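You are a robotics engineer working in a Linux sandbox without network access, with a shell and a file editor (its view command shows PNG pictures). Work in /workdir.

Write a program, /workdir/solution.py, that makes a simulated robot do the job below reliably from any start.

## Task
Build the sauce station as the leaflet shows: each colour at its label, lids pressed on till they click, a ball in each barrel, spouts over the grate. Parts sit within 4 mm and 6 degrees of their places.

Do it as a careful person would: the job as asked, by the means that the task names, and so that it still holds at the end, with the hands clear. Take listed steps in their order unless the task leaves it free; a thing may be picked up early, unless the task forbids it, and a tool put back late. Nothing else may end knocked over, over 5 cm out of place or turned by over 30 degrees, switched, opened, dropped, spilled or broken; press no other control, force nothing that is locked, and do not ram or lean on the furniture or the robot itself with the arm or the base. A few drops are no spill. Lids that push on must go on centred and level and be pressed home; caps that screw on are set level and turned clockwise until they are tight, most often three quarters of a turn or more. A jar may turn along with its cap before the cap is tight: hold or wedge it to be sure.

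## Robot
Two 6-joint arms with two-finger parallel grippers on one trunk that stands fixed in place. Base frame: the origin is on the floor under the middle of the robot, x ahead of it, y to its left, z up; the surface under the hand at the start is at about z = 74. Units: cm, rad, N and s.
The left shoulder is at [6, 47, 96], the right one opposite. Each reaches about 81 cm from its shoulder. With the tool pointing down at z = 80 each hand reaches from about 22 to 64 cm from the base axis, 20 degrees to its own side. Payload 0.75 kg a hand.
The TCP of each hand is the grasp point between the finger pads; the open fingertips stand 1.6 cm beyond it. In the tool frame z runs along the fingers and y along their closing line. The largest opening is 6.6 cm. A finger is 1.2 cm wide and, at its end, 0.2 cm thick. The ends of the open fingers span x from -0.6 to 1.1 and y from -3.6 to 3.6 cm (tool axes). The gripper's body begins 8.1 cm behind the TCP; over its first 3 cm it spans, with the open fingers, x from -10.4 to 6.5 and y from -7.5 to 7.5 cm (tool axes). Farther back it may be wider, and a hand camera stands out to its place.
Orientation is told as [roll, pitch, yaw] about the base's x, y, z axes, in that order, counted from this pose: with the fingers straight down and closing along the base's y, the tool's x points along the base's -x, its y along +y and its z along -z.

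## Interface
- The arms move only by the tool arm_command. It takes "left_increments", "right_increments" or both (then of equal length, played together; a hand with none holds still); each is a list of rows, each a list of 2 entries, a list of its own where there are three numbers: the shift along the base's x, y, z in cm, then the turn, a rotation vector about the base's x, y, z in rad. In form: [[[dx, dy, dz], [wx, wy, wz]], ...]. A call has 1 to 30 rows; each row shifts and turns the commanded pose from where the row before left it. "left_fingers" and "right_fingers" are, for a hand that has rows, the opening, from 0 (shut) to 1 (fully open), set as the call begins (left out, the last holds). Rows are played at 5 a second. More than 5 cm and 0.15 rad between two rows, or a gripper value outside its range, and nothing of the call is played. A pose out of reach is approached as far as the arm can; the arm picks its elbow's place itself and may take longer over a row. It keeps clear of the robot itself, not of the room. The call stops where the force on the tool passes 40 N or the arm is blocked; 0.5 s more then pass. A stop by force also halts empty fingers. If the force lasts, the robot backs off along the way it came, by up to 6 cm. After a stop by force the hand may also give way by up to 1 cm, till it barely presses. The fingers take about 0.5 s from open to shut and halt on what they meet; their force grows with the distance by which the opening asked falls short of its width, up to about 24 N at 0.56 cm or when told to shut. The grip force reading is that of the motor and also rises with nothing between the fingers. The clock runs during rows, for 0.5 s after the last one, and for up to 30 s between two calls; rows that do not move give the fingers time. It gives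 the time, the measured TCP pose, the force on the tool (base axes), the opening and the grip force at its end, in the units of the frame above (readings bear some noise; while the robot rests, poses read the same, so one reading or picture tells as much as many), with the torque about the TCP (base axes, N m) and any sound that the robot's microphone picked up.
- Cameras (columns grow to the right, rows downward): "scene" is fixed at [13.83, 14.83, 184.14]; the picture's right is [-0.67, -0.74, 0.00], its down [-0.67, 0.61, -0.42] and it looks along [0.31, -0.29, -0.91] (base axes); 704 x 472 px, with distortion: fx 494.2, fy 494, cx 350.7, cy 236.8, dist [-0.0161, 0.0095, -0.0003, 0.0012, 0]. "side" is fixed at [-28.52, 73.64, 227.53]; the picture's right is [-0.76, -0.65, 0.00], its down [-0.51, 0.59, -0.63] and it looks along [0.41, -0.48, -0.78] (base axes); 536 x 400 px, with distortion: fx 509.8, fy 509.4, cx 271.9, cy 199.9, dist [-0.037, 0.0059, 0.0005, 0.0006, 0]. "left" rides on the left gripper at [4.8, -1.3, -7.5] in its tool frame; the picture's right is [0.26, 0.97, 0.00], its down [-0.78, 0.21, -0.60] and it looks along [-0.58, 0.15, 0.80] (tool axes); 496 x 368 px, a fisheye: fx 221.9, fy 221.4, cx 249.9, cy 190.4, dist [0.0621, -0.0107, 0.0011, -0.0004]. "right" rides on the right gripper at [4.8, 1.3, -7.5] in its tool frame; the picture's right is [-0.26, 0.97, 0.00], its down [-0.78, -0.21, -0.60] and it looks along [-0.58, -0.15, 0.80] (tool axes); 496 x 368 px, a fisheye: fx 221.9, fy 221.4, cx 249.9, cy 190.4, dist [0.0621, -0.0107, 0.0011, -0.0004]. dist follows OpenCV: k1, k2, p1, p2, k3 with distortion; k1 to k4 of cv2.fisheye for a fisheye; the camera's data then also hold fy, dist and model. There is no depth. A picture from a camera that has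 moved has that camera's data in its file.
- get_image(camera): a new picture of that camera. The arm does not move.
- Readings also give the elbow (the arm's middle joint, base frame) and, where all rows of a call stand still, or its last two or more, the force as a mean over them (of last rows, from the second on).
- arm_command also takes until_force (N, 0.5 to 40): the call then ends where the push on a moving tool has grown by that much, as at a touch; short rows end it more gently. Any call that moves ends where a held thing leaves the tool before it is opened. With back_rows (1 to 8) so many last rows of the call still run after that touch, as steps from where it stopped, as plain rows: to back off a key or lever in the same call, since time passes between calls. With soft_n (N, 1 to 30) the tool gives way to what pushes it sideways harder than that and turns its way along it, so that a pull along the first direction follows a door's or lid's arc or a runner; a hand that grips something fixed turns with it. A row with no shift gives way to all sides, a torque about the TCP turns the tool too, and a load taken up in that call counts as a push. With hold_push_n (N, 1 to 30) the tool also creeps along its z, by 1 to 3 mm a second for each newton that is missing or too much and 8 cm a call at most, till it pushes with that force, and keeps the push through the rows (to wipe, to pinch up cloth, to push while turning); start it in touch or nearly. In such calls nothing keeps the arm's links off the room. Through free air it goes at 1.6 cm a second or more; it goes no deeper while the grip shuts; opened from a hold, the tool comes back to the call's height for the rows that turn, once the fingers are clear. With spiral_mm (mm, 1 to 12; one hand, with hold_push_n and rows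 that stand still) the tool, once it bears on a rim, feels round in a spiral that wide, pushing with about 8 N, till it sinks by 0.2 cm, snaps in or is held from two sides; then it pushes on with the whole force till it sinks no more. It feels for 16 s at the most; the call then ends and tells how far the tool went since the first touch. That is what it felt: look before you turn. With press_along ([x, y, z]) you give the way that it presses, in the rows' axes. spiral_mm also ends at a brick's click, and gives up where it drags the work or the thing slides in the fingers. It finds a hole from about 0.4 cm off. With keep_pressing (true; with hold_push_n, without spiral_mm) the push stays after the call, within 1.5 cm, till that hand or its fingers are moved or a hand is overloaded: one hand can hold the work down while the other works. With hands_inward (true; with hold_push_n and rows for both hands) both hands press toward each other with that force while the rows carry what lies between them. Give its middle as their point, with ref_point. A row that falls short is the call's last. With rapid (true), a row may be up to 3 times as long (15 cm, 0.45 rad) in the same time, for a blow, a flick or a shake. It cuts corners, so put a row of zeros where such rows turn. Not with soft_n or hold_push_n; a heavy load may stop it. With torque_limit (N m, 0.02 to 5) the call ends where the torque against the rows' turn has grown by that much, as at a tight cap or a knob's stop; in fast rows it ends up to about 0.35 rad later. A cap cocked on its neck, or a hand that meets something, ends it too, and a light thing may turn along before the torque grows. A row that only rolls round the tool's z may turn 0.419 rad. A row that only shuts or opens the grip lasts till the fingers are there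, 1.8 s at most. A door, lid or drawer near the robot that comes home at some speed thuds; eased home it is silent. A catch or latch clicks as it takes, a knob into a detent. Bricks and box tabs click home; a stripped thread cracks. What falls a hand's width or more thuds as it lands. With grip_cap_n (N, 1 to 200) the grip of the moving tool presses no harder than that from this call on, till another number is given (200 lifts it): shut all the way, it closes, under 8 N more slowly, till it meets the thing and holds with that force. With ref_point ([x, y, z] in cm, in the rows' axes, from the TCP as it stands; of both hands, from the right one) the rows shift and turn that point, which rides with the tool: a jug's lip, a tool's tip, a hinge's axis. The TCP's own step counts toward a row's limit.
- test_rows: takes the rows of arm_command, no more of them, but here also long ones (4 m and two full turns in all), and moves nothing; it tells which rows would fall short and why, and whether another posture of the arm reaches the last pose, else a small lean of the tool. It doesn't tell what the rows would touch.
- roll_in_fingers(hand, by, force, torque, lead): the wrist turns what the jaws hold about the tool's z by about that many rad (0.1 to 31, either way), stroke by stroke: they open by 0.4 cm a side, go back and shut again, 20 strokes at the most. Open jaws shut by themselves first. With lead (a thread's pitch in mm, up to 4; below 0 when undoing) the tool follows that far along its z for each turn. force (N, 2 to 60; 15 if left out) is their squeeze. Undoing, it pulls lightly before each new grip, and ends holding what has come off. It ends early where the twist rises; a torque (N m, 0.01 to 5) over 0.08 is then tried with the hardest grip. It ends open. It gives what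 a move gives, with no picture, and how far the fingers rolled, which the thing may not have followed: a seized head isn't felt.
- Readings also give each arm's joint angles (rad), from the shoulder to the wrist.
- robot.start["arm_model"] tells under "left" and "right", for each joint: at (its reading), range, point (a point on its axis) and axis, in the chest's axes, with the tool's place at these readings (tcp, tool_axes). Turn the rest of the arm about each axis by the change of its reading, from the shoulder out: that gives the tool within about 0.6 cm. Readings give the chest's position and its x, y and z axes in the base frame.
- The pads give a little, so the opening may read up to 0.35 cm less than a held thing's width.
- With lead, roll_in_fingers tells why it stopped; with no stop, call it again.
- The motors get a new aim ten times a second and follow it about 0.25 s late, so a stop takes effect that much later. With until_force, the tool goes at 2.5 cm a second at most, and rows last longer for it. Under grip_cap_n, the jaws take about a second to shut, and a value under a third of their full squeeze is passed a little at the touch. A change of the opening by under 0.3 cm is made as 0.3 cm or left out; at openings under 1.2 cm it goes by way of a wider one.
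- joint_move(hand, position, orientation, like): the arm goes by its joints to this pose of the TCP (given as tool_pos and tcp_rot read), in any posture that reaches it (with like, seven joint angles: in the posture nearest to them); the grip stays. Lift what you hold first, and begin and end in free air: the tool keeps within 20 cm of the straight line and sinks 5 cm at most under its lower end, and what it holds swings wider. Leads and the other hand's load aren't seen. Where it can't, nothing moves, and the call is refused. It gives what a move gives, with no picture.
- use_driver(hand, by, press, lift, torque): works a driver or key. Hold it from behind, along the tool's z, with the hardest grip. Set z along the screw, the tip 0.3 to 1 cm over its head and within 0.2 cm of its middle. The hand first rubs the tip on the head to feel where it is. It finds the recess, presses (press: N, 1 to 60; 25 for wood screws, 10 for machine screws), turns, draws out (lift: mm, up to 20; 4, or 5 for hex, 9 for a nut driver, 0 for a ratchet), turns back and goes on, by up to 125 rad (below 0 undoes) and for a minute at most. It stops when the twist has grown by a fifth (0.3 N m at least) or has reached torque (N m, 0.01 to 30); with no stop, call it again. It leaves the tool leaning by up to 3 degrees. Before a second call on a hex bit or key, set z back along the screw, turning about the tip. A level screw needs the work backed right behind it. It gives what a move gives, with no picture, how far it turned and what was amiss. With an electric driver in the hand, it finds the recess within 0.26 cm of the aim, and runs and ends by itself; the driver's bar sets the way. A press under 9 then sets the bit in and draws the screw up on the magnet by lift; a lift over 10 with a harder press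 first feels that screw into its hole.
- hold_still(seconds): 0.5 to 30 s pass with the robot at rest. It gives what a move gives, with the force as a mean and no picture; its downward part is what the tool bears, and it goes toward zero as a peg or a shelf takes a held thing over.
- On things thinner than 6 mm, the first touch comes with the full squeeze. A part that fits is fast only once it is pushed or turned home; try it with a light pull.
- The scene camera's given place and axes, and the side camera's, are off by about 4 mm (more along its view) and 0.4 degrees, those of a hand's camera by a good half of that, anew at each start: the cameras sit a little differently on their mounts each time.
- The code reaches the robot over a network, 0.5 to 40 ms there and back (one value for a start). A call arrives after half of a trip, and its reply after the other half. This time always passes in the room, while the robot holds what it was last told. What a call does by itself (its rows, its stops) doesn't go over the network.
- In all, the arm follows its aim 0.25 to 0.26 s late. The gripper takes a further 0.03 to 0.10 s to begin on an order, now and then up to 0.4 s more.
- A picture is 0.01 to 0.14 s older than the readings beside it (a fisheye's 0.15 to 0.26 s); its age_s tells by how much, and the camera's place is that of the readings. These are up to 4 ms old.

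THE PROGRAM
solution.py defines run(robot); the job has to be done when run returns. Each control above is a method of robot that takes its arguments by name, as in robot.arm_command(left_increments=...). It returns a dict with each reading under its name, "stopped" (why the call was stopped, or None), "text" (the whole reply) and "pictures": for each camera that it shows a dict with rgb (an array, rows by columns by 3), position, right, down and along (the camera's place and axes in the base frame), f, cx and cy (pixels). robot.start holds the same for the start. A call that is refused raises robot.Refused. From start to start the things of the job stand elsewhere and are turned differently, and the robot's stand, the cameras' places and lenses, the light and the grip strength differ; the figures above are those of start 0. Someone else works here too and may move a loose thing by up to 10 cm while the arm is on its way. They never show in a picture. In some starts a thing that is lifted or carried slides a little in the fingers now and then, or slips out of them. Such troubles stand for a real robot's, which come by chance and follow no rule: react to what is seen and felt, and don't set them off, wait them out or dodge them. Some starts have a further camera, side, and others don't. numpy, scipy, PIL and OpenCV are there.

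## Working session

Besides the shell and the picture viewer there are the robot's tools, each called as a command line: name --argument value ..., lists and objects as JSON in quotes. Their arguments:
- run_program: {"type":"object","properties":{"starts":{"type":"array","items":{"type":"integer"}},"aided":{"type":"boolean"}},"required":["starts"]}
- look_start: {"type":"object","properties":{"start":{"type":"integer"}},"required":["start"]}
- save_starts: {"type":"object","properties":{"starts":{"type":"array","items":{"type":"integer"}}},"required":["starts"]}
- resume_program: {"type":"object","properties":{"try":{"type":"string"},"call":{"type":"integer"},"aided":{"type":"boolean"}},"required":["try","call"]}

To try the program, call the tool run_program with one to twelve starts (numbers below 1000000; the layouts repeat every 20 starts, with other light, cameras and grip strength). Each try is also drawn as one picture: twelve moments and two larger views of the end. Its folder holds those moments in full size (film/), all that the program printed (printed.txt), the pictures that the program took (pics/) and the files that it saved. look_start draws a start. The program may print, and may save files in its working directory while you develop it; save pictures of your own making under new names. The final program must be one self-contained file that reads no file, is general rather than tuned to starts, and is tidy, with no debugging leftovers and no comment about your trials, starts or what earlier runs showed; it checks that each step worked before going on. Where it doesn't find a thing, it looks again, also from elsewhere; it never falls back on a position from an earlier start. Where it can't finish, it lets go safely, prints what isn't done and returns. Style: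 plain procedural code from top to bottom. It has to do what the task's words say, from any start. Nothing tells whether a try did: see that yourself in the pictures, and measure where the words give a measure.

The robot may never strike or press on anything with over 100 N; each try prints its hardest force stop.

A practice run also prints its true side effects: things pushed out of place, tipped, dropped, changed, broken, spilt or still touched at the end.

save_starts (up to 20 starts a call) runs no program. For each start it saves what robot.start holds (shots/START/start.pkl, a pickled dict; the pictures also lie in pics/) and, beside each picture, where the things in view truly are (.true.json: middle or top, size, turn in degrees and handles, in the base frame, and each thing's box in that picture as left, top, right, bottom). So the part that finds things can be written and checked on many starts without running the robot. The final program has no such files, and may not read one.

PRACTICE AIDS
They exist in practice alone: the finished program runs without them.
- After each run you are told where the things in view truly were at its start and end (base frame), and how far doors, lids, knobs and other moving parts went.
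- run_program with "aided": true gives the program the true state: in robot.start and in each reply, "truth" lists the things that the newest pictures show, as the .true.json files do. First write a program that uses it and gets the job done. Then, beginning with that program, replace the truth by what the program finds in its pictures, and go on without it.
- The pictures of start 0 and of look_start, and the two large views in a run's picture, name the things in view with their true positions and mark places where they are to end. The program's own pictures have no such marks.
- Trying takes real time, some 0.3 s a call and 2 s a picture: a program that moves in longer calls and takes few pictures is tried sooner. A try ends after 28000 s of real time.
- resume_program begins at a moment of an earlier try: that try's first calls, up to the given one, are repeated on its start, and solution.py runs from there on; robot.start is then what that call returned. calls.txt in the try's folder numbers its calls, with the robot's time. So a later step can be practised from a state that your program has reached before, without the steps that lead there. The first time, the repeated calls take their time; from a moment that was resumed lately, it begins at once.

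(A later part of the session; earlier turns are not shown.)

run_program --starts '[23,26,27,29,31,33,36,38]' --aided true

```text
start 23: the program ran to its end; ended at 107 s after 58 calls; force stops 0; side effects: none; picture: runs/008_start23/film.png
truly, at the start (base frame, cm): sauce station middle [53.5, -4.0, 77.3], turned 84.0 degrees; brown sauce jar middle [60.5, 18.4, 79.4], turned -90.0 degrees; pump barrel middle [44.9, -24.5, 80.4], turned -90.0 degrees; valve ball middle [41.5, 34.1, 75.2], turned -90.0 degrees; pump spring middle [37.4, -25.0, 76.6], turned -90.0 degrees; brown plunger middle [55.6, -37.6, 79.1], turned -90.0 degrees; yellow sauce jar middle [60.5, 35.8, 79.4], turned -90.0 degrees; pump barrel middle [45.0, -31.1, 80.4], turned -90.0 degrees; valve ball middle [41.5, 27.1, 75.2], turned -90.0 degrees; pump spring middle [37.5, -31.4, 76.6], turned -90.0 degrees; yellow plunger middle [55.5, -24.4, 79.1], turned -90.0 degrees; red sauce jar middle [60.5, 27.1, 79.4], turned -90.0 degrees; pump barrel middle [45.0, -37.7, 80.4], turned -90.0 degrees; valve ball middle [41.5, 20.1, 75.2], turned -90.0 degrees; pump spring middle [37.5, -37.8, 76.6], turned -90.0 degrees; red plunger middle [55.6, -31.0, 79.1], turned -90.0 degrees
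truly, at the end (base frame, cm): sauce station middle [53.5, -4.0, 77.3], turned 84.0 degrees; brown sauce jar middle [60.5, 18.4, 79.4], turned -90.0 degrees; pump barrel middle [44.9, -24.5, 80.4], turned -90.0 degrees; valve ball middle [41.5, 34.1, 75.2], turned -90.0 degrees; pump spring middle [37.4, -25.0, 76.6], turned -90.0 degrees; brown plunger middle [55.6, -37.6, 79.1], turned -90.0 degrees; yellow sauce jar middle [60.5, 35.8, 79.4], turned -90.0 degrees; pump barrel middle [45.0, -31.1, 80.4], turned -90.0 degrees; valve ball middle [41.5, 27.1, 75.2], turned -90.0 degrees; pump spring middle [37.5, -31.4, 76.6], turned -90.0 degrees; yellow plunger middle [55.5, -24.4, 79.1], turned -90.0 degrees; red sauce jar middle [60.5, 27.1, 79.4], turned -90.0 degrees; pump barrel middle [45.0, -37.7, 80.4], turned -90.0 degrees; valve ball middle [41.5, 20.1, 75.2], turned -90.0 degrees; pump spring middle [37.5, -37.8, 76.6], turned -90.0 degrees; red plunger middle [55.6, -31.0, 79.1], turned -90.0 degrees
calls 58 real 38 cpu 1

start 26: the program ran to its end; ended at 108 s after 58 calls; force stops 0; side effects: none; picture: runs/008_start26/film.png
truly, at the start (base frame, cm): sauce station middle [48.7, -9.1, 77.3], turned -86.0 degrees; brown sauce jar middle [59.0, 11.9, 79.4], turned -95.0 degrees; pump barrel middle [49.5, -30.2, 80.4], turned -96.0 degrees; valve ball middle [41.3, 29.0, 75.2], turned -95.0 degrees; pump spring middle [42.0, -29.9, 76.6], turned -96.0 degrees; brown plunger middle [58.8, -44.4, 79.1], turned -96.0 degrees; yellow sauce jar middle [60.3, 29.2, 79.4], turned -95.0 degrees; pump barrel middle [48.9, -36.7, 80.4], turned -96.0 degrees; valve ball middle [40.7, 22.1, 75.2], turned -95.0 degrees; pump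 spring middle [41.4, -36.3, 76.6], turned -96.0 degrees; yellow plunger middle [60.1, -31.2, 79.1], turned -96.0 degrees; red sauce jar middle [59.7, 20.6, 79.4], turned -95.0 degrees; pump barrel middle [48.2, -43.3, 80.4], turned -96.0 degrees; valve ball middle [40.2, 15.1, 75.2], turned -95.0 degrees; pump spring middle [40.8, -42.7, 76.6], turned -96.0 degrees; red plunger middle [59.5, -37.8, 79.1], turned -96.0 degrees
truly, at the end (base frame, cm): sauce station middle [48.7, -9.1, 77.3], turned -86.0 degrees; brown sauce jar middle [59.0, 11.9, 79.4], turned -95.0 degrees; pump barrel middle [49.5, -30.2, 80.4], turned -96.0 degrees; valve ball middle [41.3, 29.0, 75.2], turned -95.0 degrees; pump spring middle [42.0, -29.9, 76.6], turned -96.0 degrees; brown plunger middle [58.8, -44.4, 79.1], turned -96.0 degrees; yellow sauce jar middle [60.3, 29.2, 79.4], turned -95.0 degrees; pump barrel middle [48.9, -36.7, 80.4], turned -96.0 degrees; valve ball middle [40.7, 22.1, 75.2], turned -95.0 degrees; pump spring middle [41.4, -36.3, 76.6], turned -96.0 degrees; yellow plunger middle [60.1, -31.2, 79.1], turned -96.0 degrees; red sauce jar middle [59.7, 20.6, 79.4], turned -95.0 degrees; pump barrel middle [48.2, -43.3, 80.4], turned -96.0 degrees; valve ball middle [40.2, 15.1, 75.2], turned -95.0 degrees; pump spring middle [40.8, -42.7, 76.6], turned -96.0 degrees; red plunger middle [59.5, -37.8, 79.1], turned -96.0 degrees
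calls 58 real 42 cpu 1

start 27: the program ran to its end; ended at 110 s after 58 calls; force stops 0; side effects: none; picture: runs/008_start27/film.png
truly, at the start (base frame, cm): sauce station middle [50.2, -3.7, 77.3], turned 139.0 degrees; brown sauce jar middle [53.8, 17.5, 79.4], turned -90.0 degrees; pump barrel middle [46.1, -24.9, 80.4], turned -90.0 degrees; valve ball middle [34.8, 33.2, 75.2], turned -90.0 degrees; pump spring middle [38.6, -25.4, 76.6], turned -90.0 degrees; brown plunger middle [56.8, -38.0, 79.1], turned -90.0 degrees; yellow sauce jar middle [53.8, 34.9, 79.4], turned -90.0 degrees; pump barrel middle [46.1, -31.5, 80.4], turned -90.0 degrees; valve ball middle [34.8, 26.2, 75.2], turned -90.0 degrees; pump spring middle [38.6, -31.8, 76.6], turned -90.0 degrees; yellow plunger middle [56.7, -24.8, 79.1], turned -90.0 degrees; red sauce jar middle [53.8, 26.2, 79.4], turned -90.0 degrees; pump barrel middle [46.1, -38.1, 80.4], turned -90.0 degrees; valve ball middle [34.8, 19.2, 75.2], turned -90.0 degrees; pump spring middle [38.6, -38.2, 76.6], turned -90.0 degrees; red plunger middle [56.8, -31.4, 79.1], turned -90.0 degrees
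truly, at the end (base frame, cm): sauce station middle [50.2, -3.7, 77.3], turned 139.0 degrees; brown sauce jar middle [53.8, 17.5, 79.4], turned -90.0 degrees; pump barrel middle [46.1, -24.9, 80.4], turned -90.0 degrees; valve ball middle [34.8, 33.2, 75.2], turned -90.0 degrees; pump spring middle [38.6, -25.4, 76.6], turned -90.0 degrees; brown plunger middle [56.8, -38.0, 79.1], turned -90.0 degrees; yellow sauce jar middle [53.8, 34.9, 79.4], turned -90.0 degrees; pump barrel middle [46.1, -31.5, 80.4], turned -90.0 degrees; valve ball middle [34.8, 26.2, 75.2], turned -90.0 degrees; pump spring middle [38.6, -31.8, 76.6], turned -90.0 degrees; yellow plunger middle [56.7, -24.8, 79.1], turned -90.0 degrees; red sauce jar middle [53.8, 26.2, 79.4], turned -90.0 degrees; pump barrel middle [46.1, -38.1, 80.4], turned -90.0 degrees; valve ball middle [34.8, 19.2, 75.2], turned -90.0 degrees; pump spring middle [38.6, -38.2, 76.6], turned -90.0 degrees; red plunger middle [56.8, -31.4, 79.1], turned -90.0 degrees
calls 58 real 41 cpu 1

start 29: the program ran to its end; ended at 109 s after 58 calls; force stops 0; side effects: none; picture: runs/008_start29/film.png
truly, at the start (base frame, cm): sauce station middle [41.9, -14.2, 77.3], turned 166.0 degrees; brown sauce jar middle [51.0, 6.3, 79.4], turned -95.0 degrees; pump barrel middle [40.0, -33.1, 80.4], turned -90.0 degrees; valve ball middle [33.3, 23.5, 75.2], turned -95.0 degrees; pump spring middle [32.5, -33.6, 76.6], turned -90.0 degrees; brown plunger middle [50.6, -46.4, 79.1], turned -90.0 degrees; yellow sauce jar middle [52.4, 23.7, 79.4], turned -95.0 degrees; pump barrel middle [40.0, -39.7, 80.4], turned -90.0 degrees; valve ball middle [32.7, 16.5, 75.2], turned -95.0 degrees; pump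 spring middle [32.5, -40.0, 76.6], turned -90.0 degrees; yellow plunger middle [50.7, -33.2, 79.1], turned -90.0 degrees; red sauce jar middle [51.7, 15.0, 79.4], turned -95.0 degrees; pump barrel middle [36.9, -46.0, 80.4], turned -93.0 degrees; valve ball middle [32.2, 9.5, 75.2], turned -95.0 degrees; pump spring middle [32.4, -46.4, 76.6], turned -90.0 degrees; red plunger middle [50.6, -39.8, 79.1], turned -90.0 degrees
truly, at the end (base frame, cm): sauce station middle [41.9, -14.2, 77.3], turned 166.0 degrees; brown sauce jar middle [51.0, 6.3, 79.4], turned -95.0 degrees; pump barrel middle [40.0, -33.1, 80.4], turned -90.0 degrees; valve ball middle [33.3, 23.5, 75.2], turned -95.0 degrees; pump spring middle [32.5, -33.6, 76.6], turned -90.0 degrees; brown plunger middle [50.6, -46.4, 79.1], turned -90.0 degrees; yellow sauce jar middle [52.4, 23.7, 79.4], turned -95.0 degrees; pump barrel middle [40.0, -39.7, 80.4], turned -90.0 degrees; valve ball middle [32.7, 16.5, 75.2], turned -95.0 degrees; pump spring middle [32.5, -40.0, 76.6], turned -90.0 degrees; yellow plunger middle [50.7, -33.2, 79.1], turned -90.0 degrees; red sauce jar middle [51.7, 15.0, 79.4], turned -95.0 degrees; pump barrel middle [36.9, -46.0, 80.4], turned -93.0 degrees; valve ball middle [32.2, 9.5, 75.2], turned -95.0 degrees; pump spring middle [32.4, -46.4, 76.6], turned -90.0 degrees; red plunger middle [50.6, -39.8, 79.1], turned -90.0 degrees
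calls 58 real 41 cpu 1

start 31: the program ran to its end; ended at 107 s after 58 calls; force stops 0; side effects: none; picture: runs/008_start31/film.png
truly, at the start (base frame, cm): sauce station middle [41.3, -3.7, 77.3], turned -96.0 degrees; brown sauce jar middle [56.2, 17.2, 79.4], turned -91.0 degrees; pump barrel middle [42.5, -26.6, 80.4], turned -97.0 degrees; valve ball middle [37.4, 33.1, 75.2], turned -91.0 degrees; pump spring middle [35.0, -26.2, 76.6], turned -97.0 degrees; brown plunger middle [51.4, -41.1, 79.1], turned -97.0 degrees; yellow sauce jar middle [56.4, 34.6, 79.4], turned -91.0 degrees; pump barrel middle [41.6, -33.2, 80.4], turned -97.0 degrees; valve ball middle [37.3, 26.1, 75.2], turned -91.0 degrees; pump spring middle [34.2, -32.6, 76.6], turned -97.0 degrees; yellow plunger middle [53.0, -28.0, 79.1], turned -97.0 degrees; red sauce jar middle [56.3, 25.9, 79.4], turned -91.0 degrees; pump barrel middle [40.8, -39.7, 80.4], turned -97.0 degrees; valve ball middle [37.3, 19.1, 75.2], turned -91.0 degrees; pump spring middle [33.4, -38.9, 76.6], turned -97.0 degrees; red plunger middle [52.2, -34.5, 79.1], turned -97.0 degrees
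truly, at the end (base frame, cm): sauce station middle [41.3, -3.7, 77.3], turned -96.0 degrees; brown sauce jar middle [56.2, 17.2, 79.4], turned -91.0 degrees; pump barrel middle [42.5, -26.6, 80.4], turned -97.0 degrees; valve ball middle [37.4, 33.1, 75.2], turned -91.0 degrees; pump spring middle [35.0, -26.2, 76.6], turned -97.0 degrees; brown plunger middle [51.4, -41.1, 79.1], turned -97.0 degrees; yellow sauce jar middle [56.4, 34.6, 79.4], turned -91.0 degrees; pump barrel middle [41.6, -33.2, 80.4], turned -97.0 degrees; valve ball middle [37.3, 26.1, 75.2], turned -91.0 degrees; pump spring middle [34.2, -32.6, 76.6], turned -97.0 degrees; yellow plunger middle [53.0, -28.0, 79.1], turned -97.0 degrees; red sauce jar middle [56.3, 25.9, 79.4], turned -91.0 degrees; pump barrel middle [40.8, -39.7, 80.4], turned -97.0 degrees; valve ball middle [37.3, 19.1, 75.2], turned -91.0 degrees; pump spring middle [33.4, -38.9, 76.6], turned -97.0 degrees; red plunger middle [52.2, -34.5, 79.1], turned -97.0 degrees
calls 58 real 38 cpu 1

start 33: the program ran to its end; ended at 116 s after 59 calls; force stops 0; side effects: none; picture: runs/008_start33/film.png
truly, at the start (base frame, cm): sauce station middle [42.3, -17.1, 77.3], turned 167.0 degrees; brown sauce jar middle [50.5, 6.8, 79.4], turned -90.0 degrees; pump barrel middle [35.4, -36.2, 80.4], turned -86.0 degrees; valve ball middle [31.4, 22.4, 75.2], turned -90.0 degrees; pump spring middle [27.9, -37.3, 76.6], turned -86.0 degrees; brown plunger middle [47.0, -48.6, 79.1], turned -86.0 degrees; yellow sauce jar middle [50.4, 24.2, 79.4], turned -90.0 degrees; pump barrel middle [35.9, -42.8, 80.4], turned -86.0 degrees; valve ball middle [31.5, 15.4, 75.2], turned -90.0 degrees; pump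 spring middle [28.4, -43.7, 76.6], turned -86.0 degrees; yellow plunger middle [46.0, -35.4, 79.1], turned -86.0 degrees; red sauce jar middle [50.5, 15.5, 79.4], turned -90.0 degrees; pump barrel middle [36.4, -49.4, 80.4], turned -86.0 degrees; valve ball middle [31.5, 8.4, 75.2], turned -90.0 degrees; pump spring middle [28.9, -50.1, 76.6], turned -86.0 degrees; red plunger middle [46.5, -42.0, 79.1], turned -86.0 degrees
truly, at the end (base frame, cm): sauce station middle [42.3, -17.1, 77.3], turned 167.0 degrees; brown sauce jar middle [50.5, 6.8, 79.4], turned -90.0 degrees; pump barrel middle [35.4, -36.2, 80.4], turned -86.0 degrees; valve ball middle [31.4, 22.4, 75.2], turned -90.0 degrees; pump spring middle [27.9, -37.3, 76.6], turned -86.0 degrees; brown plunger middle [47.0, -48.6, 79.1], turned -86.0 degrees; yellow sauce jar middle [50.4, 24.2, 79.4], turned -90.0 degrees; pump barrel middle [35.9, -42.8, 80.4], turned -86.0 degrees; valve ball middle [31.5, 15.4, 75.2], turned -90.0 degrees; pump spring middle [28.4, -43.7, 76.6], turned -86.0 degrees; yellow plunger middle [46.0, -35.4, 79.1], turned -86.0 degrees; red sauce jar middle [50.5, 15.5, 79.4], turned -90.0 degrees; pump barrel middle [36.4, -49.4, 80.4], turned -86.0 degrees; valve ball middle [31.5, 8.4, 75.2], turned -90.0 degrees; pump spring middle [28.9, -50.1, 76.6], turned -86.0 degrees; red plunger middle [46.5, -42.0, 79.1], turned -86.0 degrees
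calls 59 real 39 cpu 1

start 36: the program ran to its end; ended at 110 s after 58 calls; force stops 0; side effects: none; picture: runs/008_start36/film.png
truly, at the start (base frame, cm): sauce station middle [51.6, 2.5, 77.3], turned 178.0 degrees; brown sauce jar middle [55.0, 18.1, 79.4], turned -88.0 degrees; pump barrel middle [45.5, -24.2, 80.4], turned -91.0 degrees; valve ball middle [35.4, 33.1, 75.2], turned -88.0 degrees; pump spring middle [38.0, -24.6, 76.6], turned -91.0 degrees; brown plunger middle [55.9, -37.6, 79.1], turned -91.0 degrees; yellow sauce jar middle [54.3, 35.5, 79.4], turned -88.0 degrees; pump barrel middle [45.4, -30.8, 80.4], turned -91.0 degrees; valve ball middle [35.7, 26.1, 75.2], turned -88.0 degrees; pump spring middle [37.9, -31.0, 76.6], turned -91.0 degrees; yellow plunger middle [56.1, -24.4, 79.1], turned -91.0 degrees; red sauce jar middle [54.7, 26.8, 79.4], turned -88.0 degrees; pump barrel middle [42.6, -38.5, 80.4], turned -174.0 degrees; valve ball middle [35.9, 19.2, 75.2], turned -88.0 degrees; pump spring middle [37.7, -37.4, 76.6], turned -91.0 degrees; red plunger middle [56.0, -31.0, 79.1], turned -91.0 degrees
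truly, at the end (base frame, cm): sauce station middle [51.6, 2.5, 77.3], turned 178.0 degrees; brown sauce jar middle [55.0, 18.1, 79.4], turned -88.0 degrees; pump barrel middle [45.5, -24.2, 80.4], turned -91.0 degrees; valve ball middle [35.4, 33.1, 75.2], turned -88.0 degrees; pump spring middle [38.0, -24.6, 76.6], turned -91.0 degrees; brown plunger middle [55.9, -37.6, 79.1], turned -91.0 degrees; yellow sauce jar middle [54.3, 35.5, 79.4], turned -88.0 degrees; pump barrel middle [45.4, -30.8, 80.4], turned -91.0 degrees; valve ball middle [35.7, 26.1, 75.2], turned -88.0 degrees; pump spring middle [37.9, -31.0, 76.6], turned -91.0 degrees; yellow plunger middle [56.1, -24.4, 79.1], turned -91.0 degrees; red sauce jar middle [54.7, 26.8, 79.4], turned -88.0 degrees; pump barrel middle [42.6, -38.5, 80.4], turned -174.0 degrees; valve ball middle [35.9, 19.2, 75.2], turned -88.0 degrees; pump spring middle [37.7, -37.4, 76.6], turned -91.0 degrees; red plunger middle [56.0, -31.0, 79.1], turned -91.0 degrees
calls 58 real 42 cpu 1

start 38: the program ran to its end; ended at 112 s after 58 calls; force stops 0; side effects: none; picture: runs/008_start38/film.png
truly, at the start (base frame, cm): sauce station middle [45.2, -7.6, 77.3], turned 12.0 degrees; brown sauce jar middle [48.8, 12.5, 79.4], turned -90.0 degrees; pump barrel middle [38.5, -30.1, 80.4], turned -95.0 degrees; valve ball middle [29.8, 28.2, 75.2], turned -90.0 degrees; pump spring middle [31.0, -30.0, 76.6], turned -95.0 degrees; brown plunger middle [48.0, -44.1, 79.1], turned -95.0 degrees; yellow sauce jar middle [48.8, 29.9, 79.4], turned -90.0 degrees; pump barrel middle [38.0, -36.7, 80.4], turned -95.0 degrees; valve ball middle [29.8, 21.2, 75.2], turned -90.0 degrees; pump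 spring middle [30.5, -36.4, 76.6], turned -95.0 degrees; yellow plunger middle [49.1, -30.9, 79.1], turned -95.0 degrees; red sauce jar middle [48.8, 21.2, 79.4], turned -90.0 degrees; pump barrel middle [37.5, -43.3, 80.4], turned -95.0 degrees; valve ball middle [29.8, 14.2, 75.2], turned -90.0 degrees; pump spring middle [30.0, -42.8, 76.6], turned -95.0 degrees; red plunger middle [48.6, -37.5, 79.1], turned -95.0 degrees
truly, at the end (base frame, cm): sauce station middle [45.2, -7.6, 77.3], turned 12.0 degrees; brown sauce jar middle [48.8, 12.5, 79.4], turned -90.0 degrees; pump barrel middle [38.5, -30.1, 80.4], turned -95.0 degrees; valve ball middle [29.8, 28.2, 75.2], turned -90.0 degrees; pump spring middle [31.0, -30.0, 76.6], turned -95.0 degrees; brown plunger middle [48.0, -44.1, 79.1], turned -95.0 degrees; yellow sauce jar middle [48.8, 29.9, 79.4], turned -90.0 degrees; pump barrel middle [38.0, -36.7, 80.4], turned -95.0 degrees; valve ball middle [29.8, 21.2, 75.2], turned -90.0 degrees; pump spring middle [30.5, -36.4, 76.6], turned -95.0 degrees; yellow plunger middle [49.1, -30.9, 79.1], turned -95.0 degrees; red sauce jar middle [48.8, 21.2, 79.4], turned -90.0 degrees; pump barrel middle [37.5, -43.3, 80.4], turned -95.0 degrees; valve ball middle [29.8, 14.2, 75.2], turned -90.0 degrees; pump spring middle [30.0, -42.8, 76.6], turned -95.0 degrees; red plunger middle [48.6, -37.5, 79.1], turned -95.0 degrees
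calls 58 real 39 cpu 1
```

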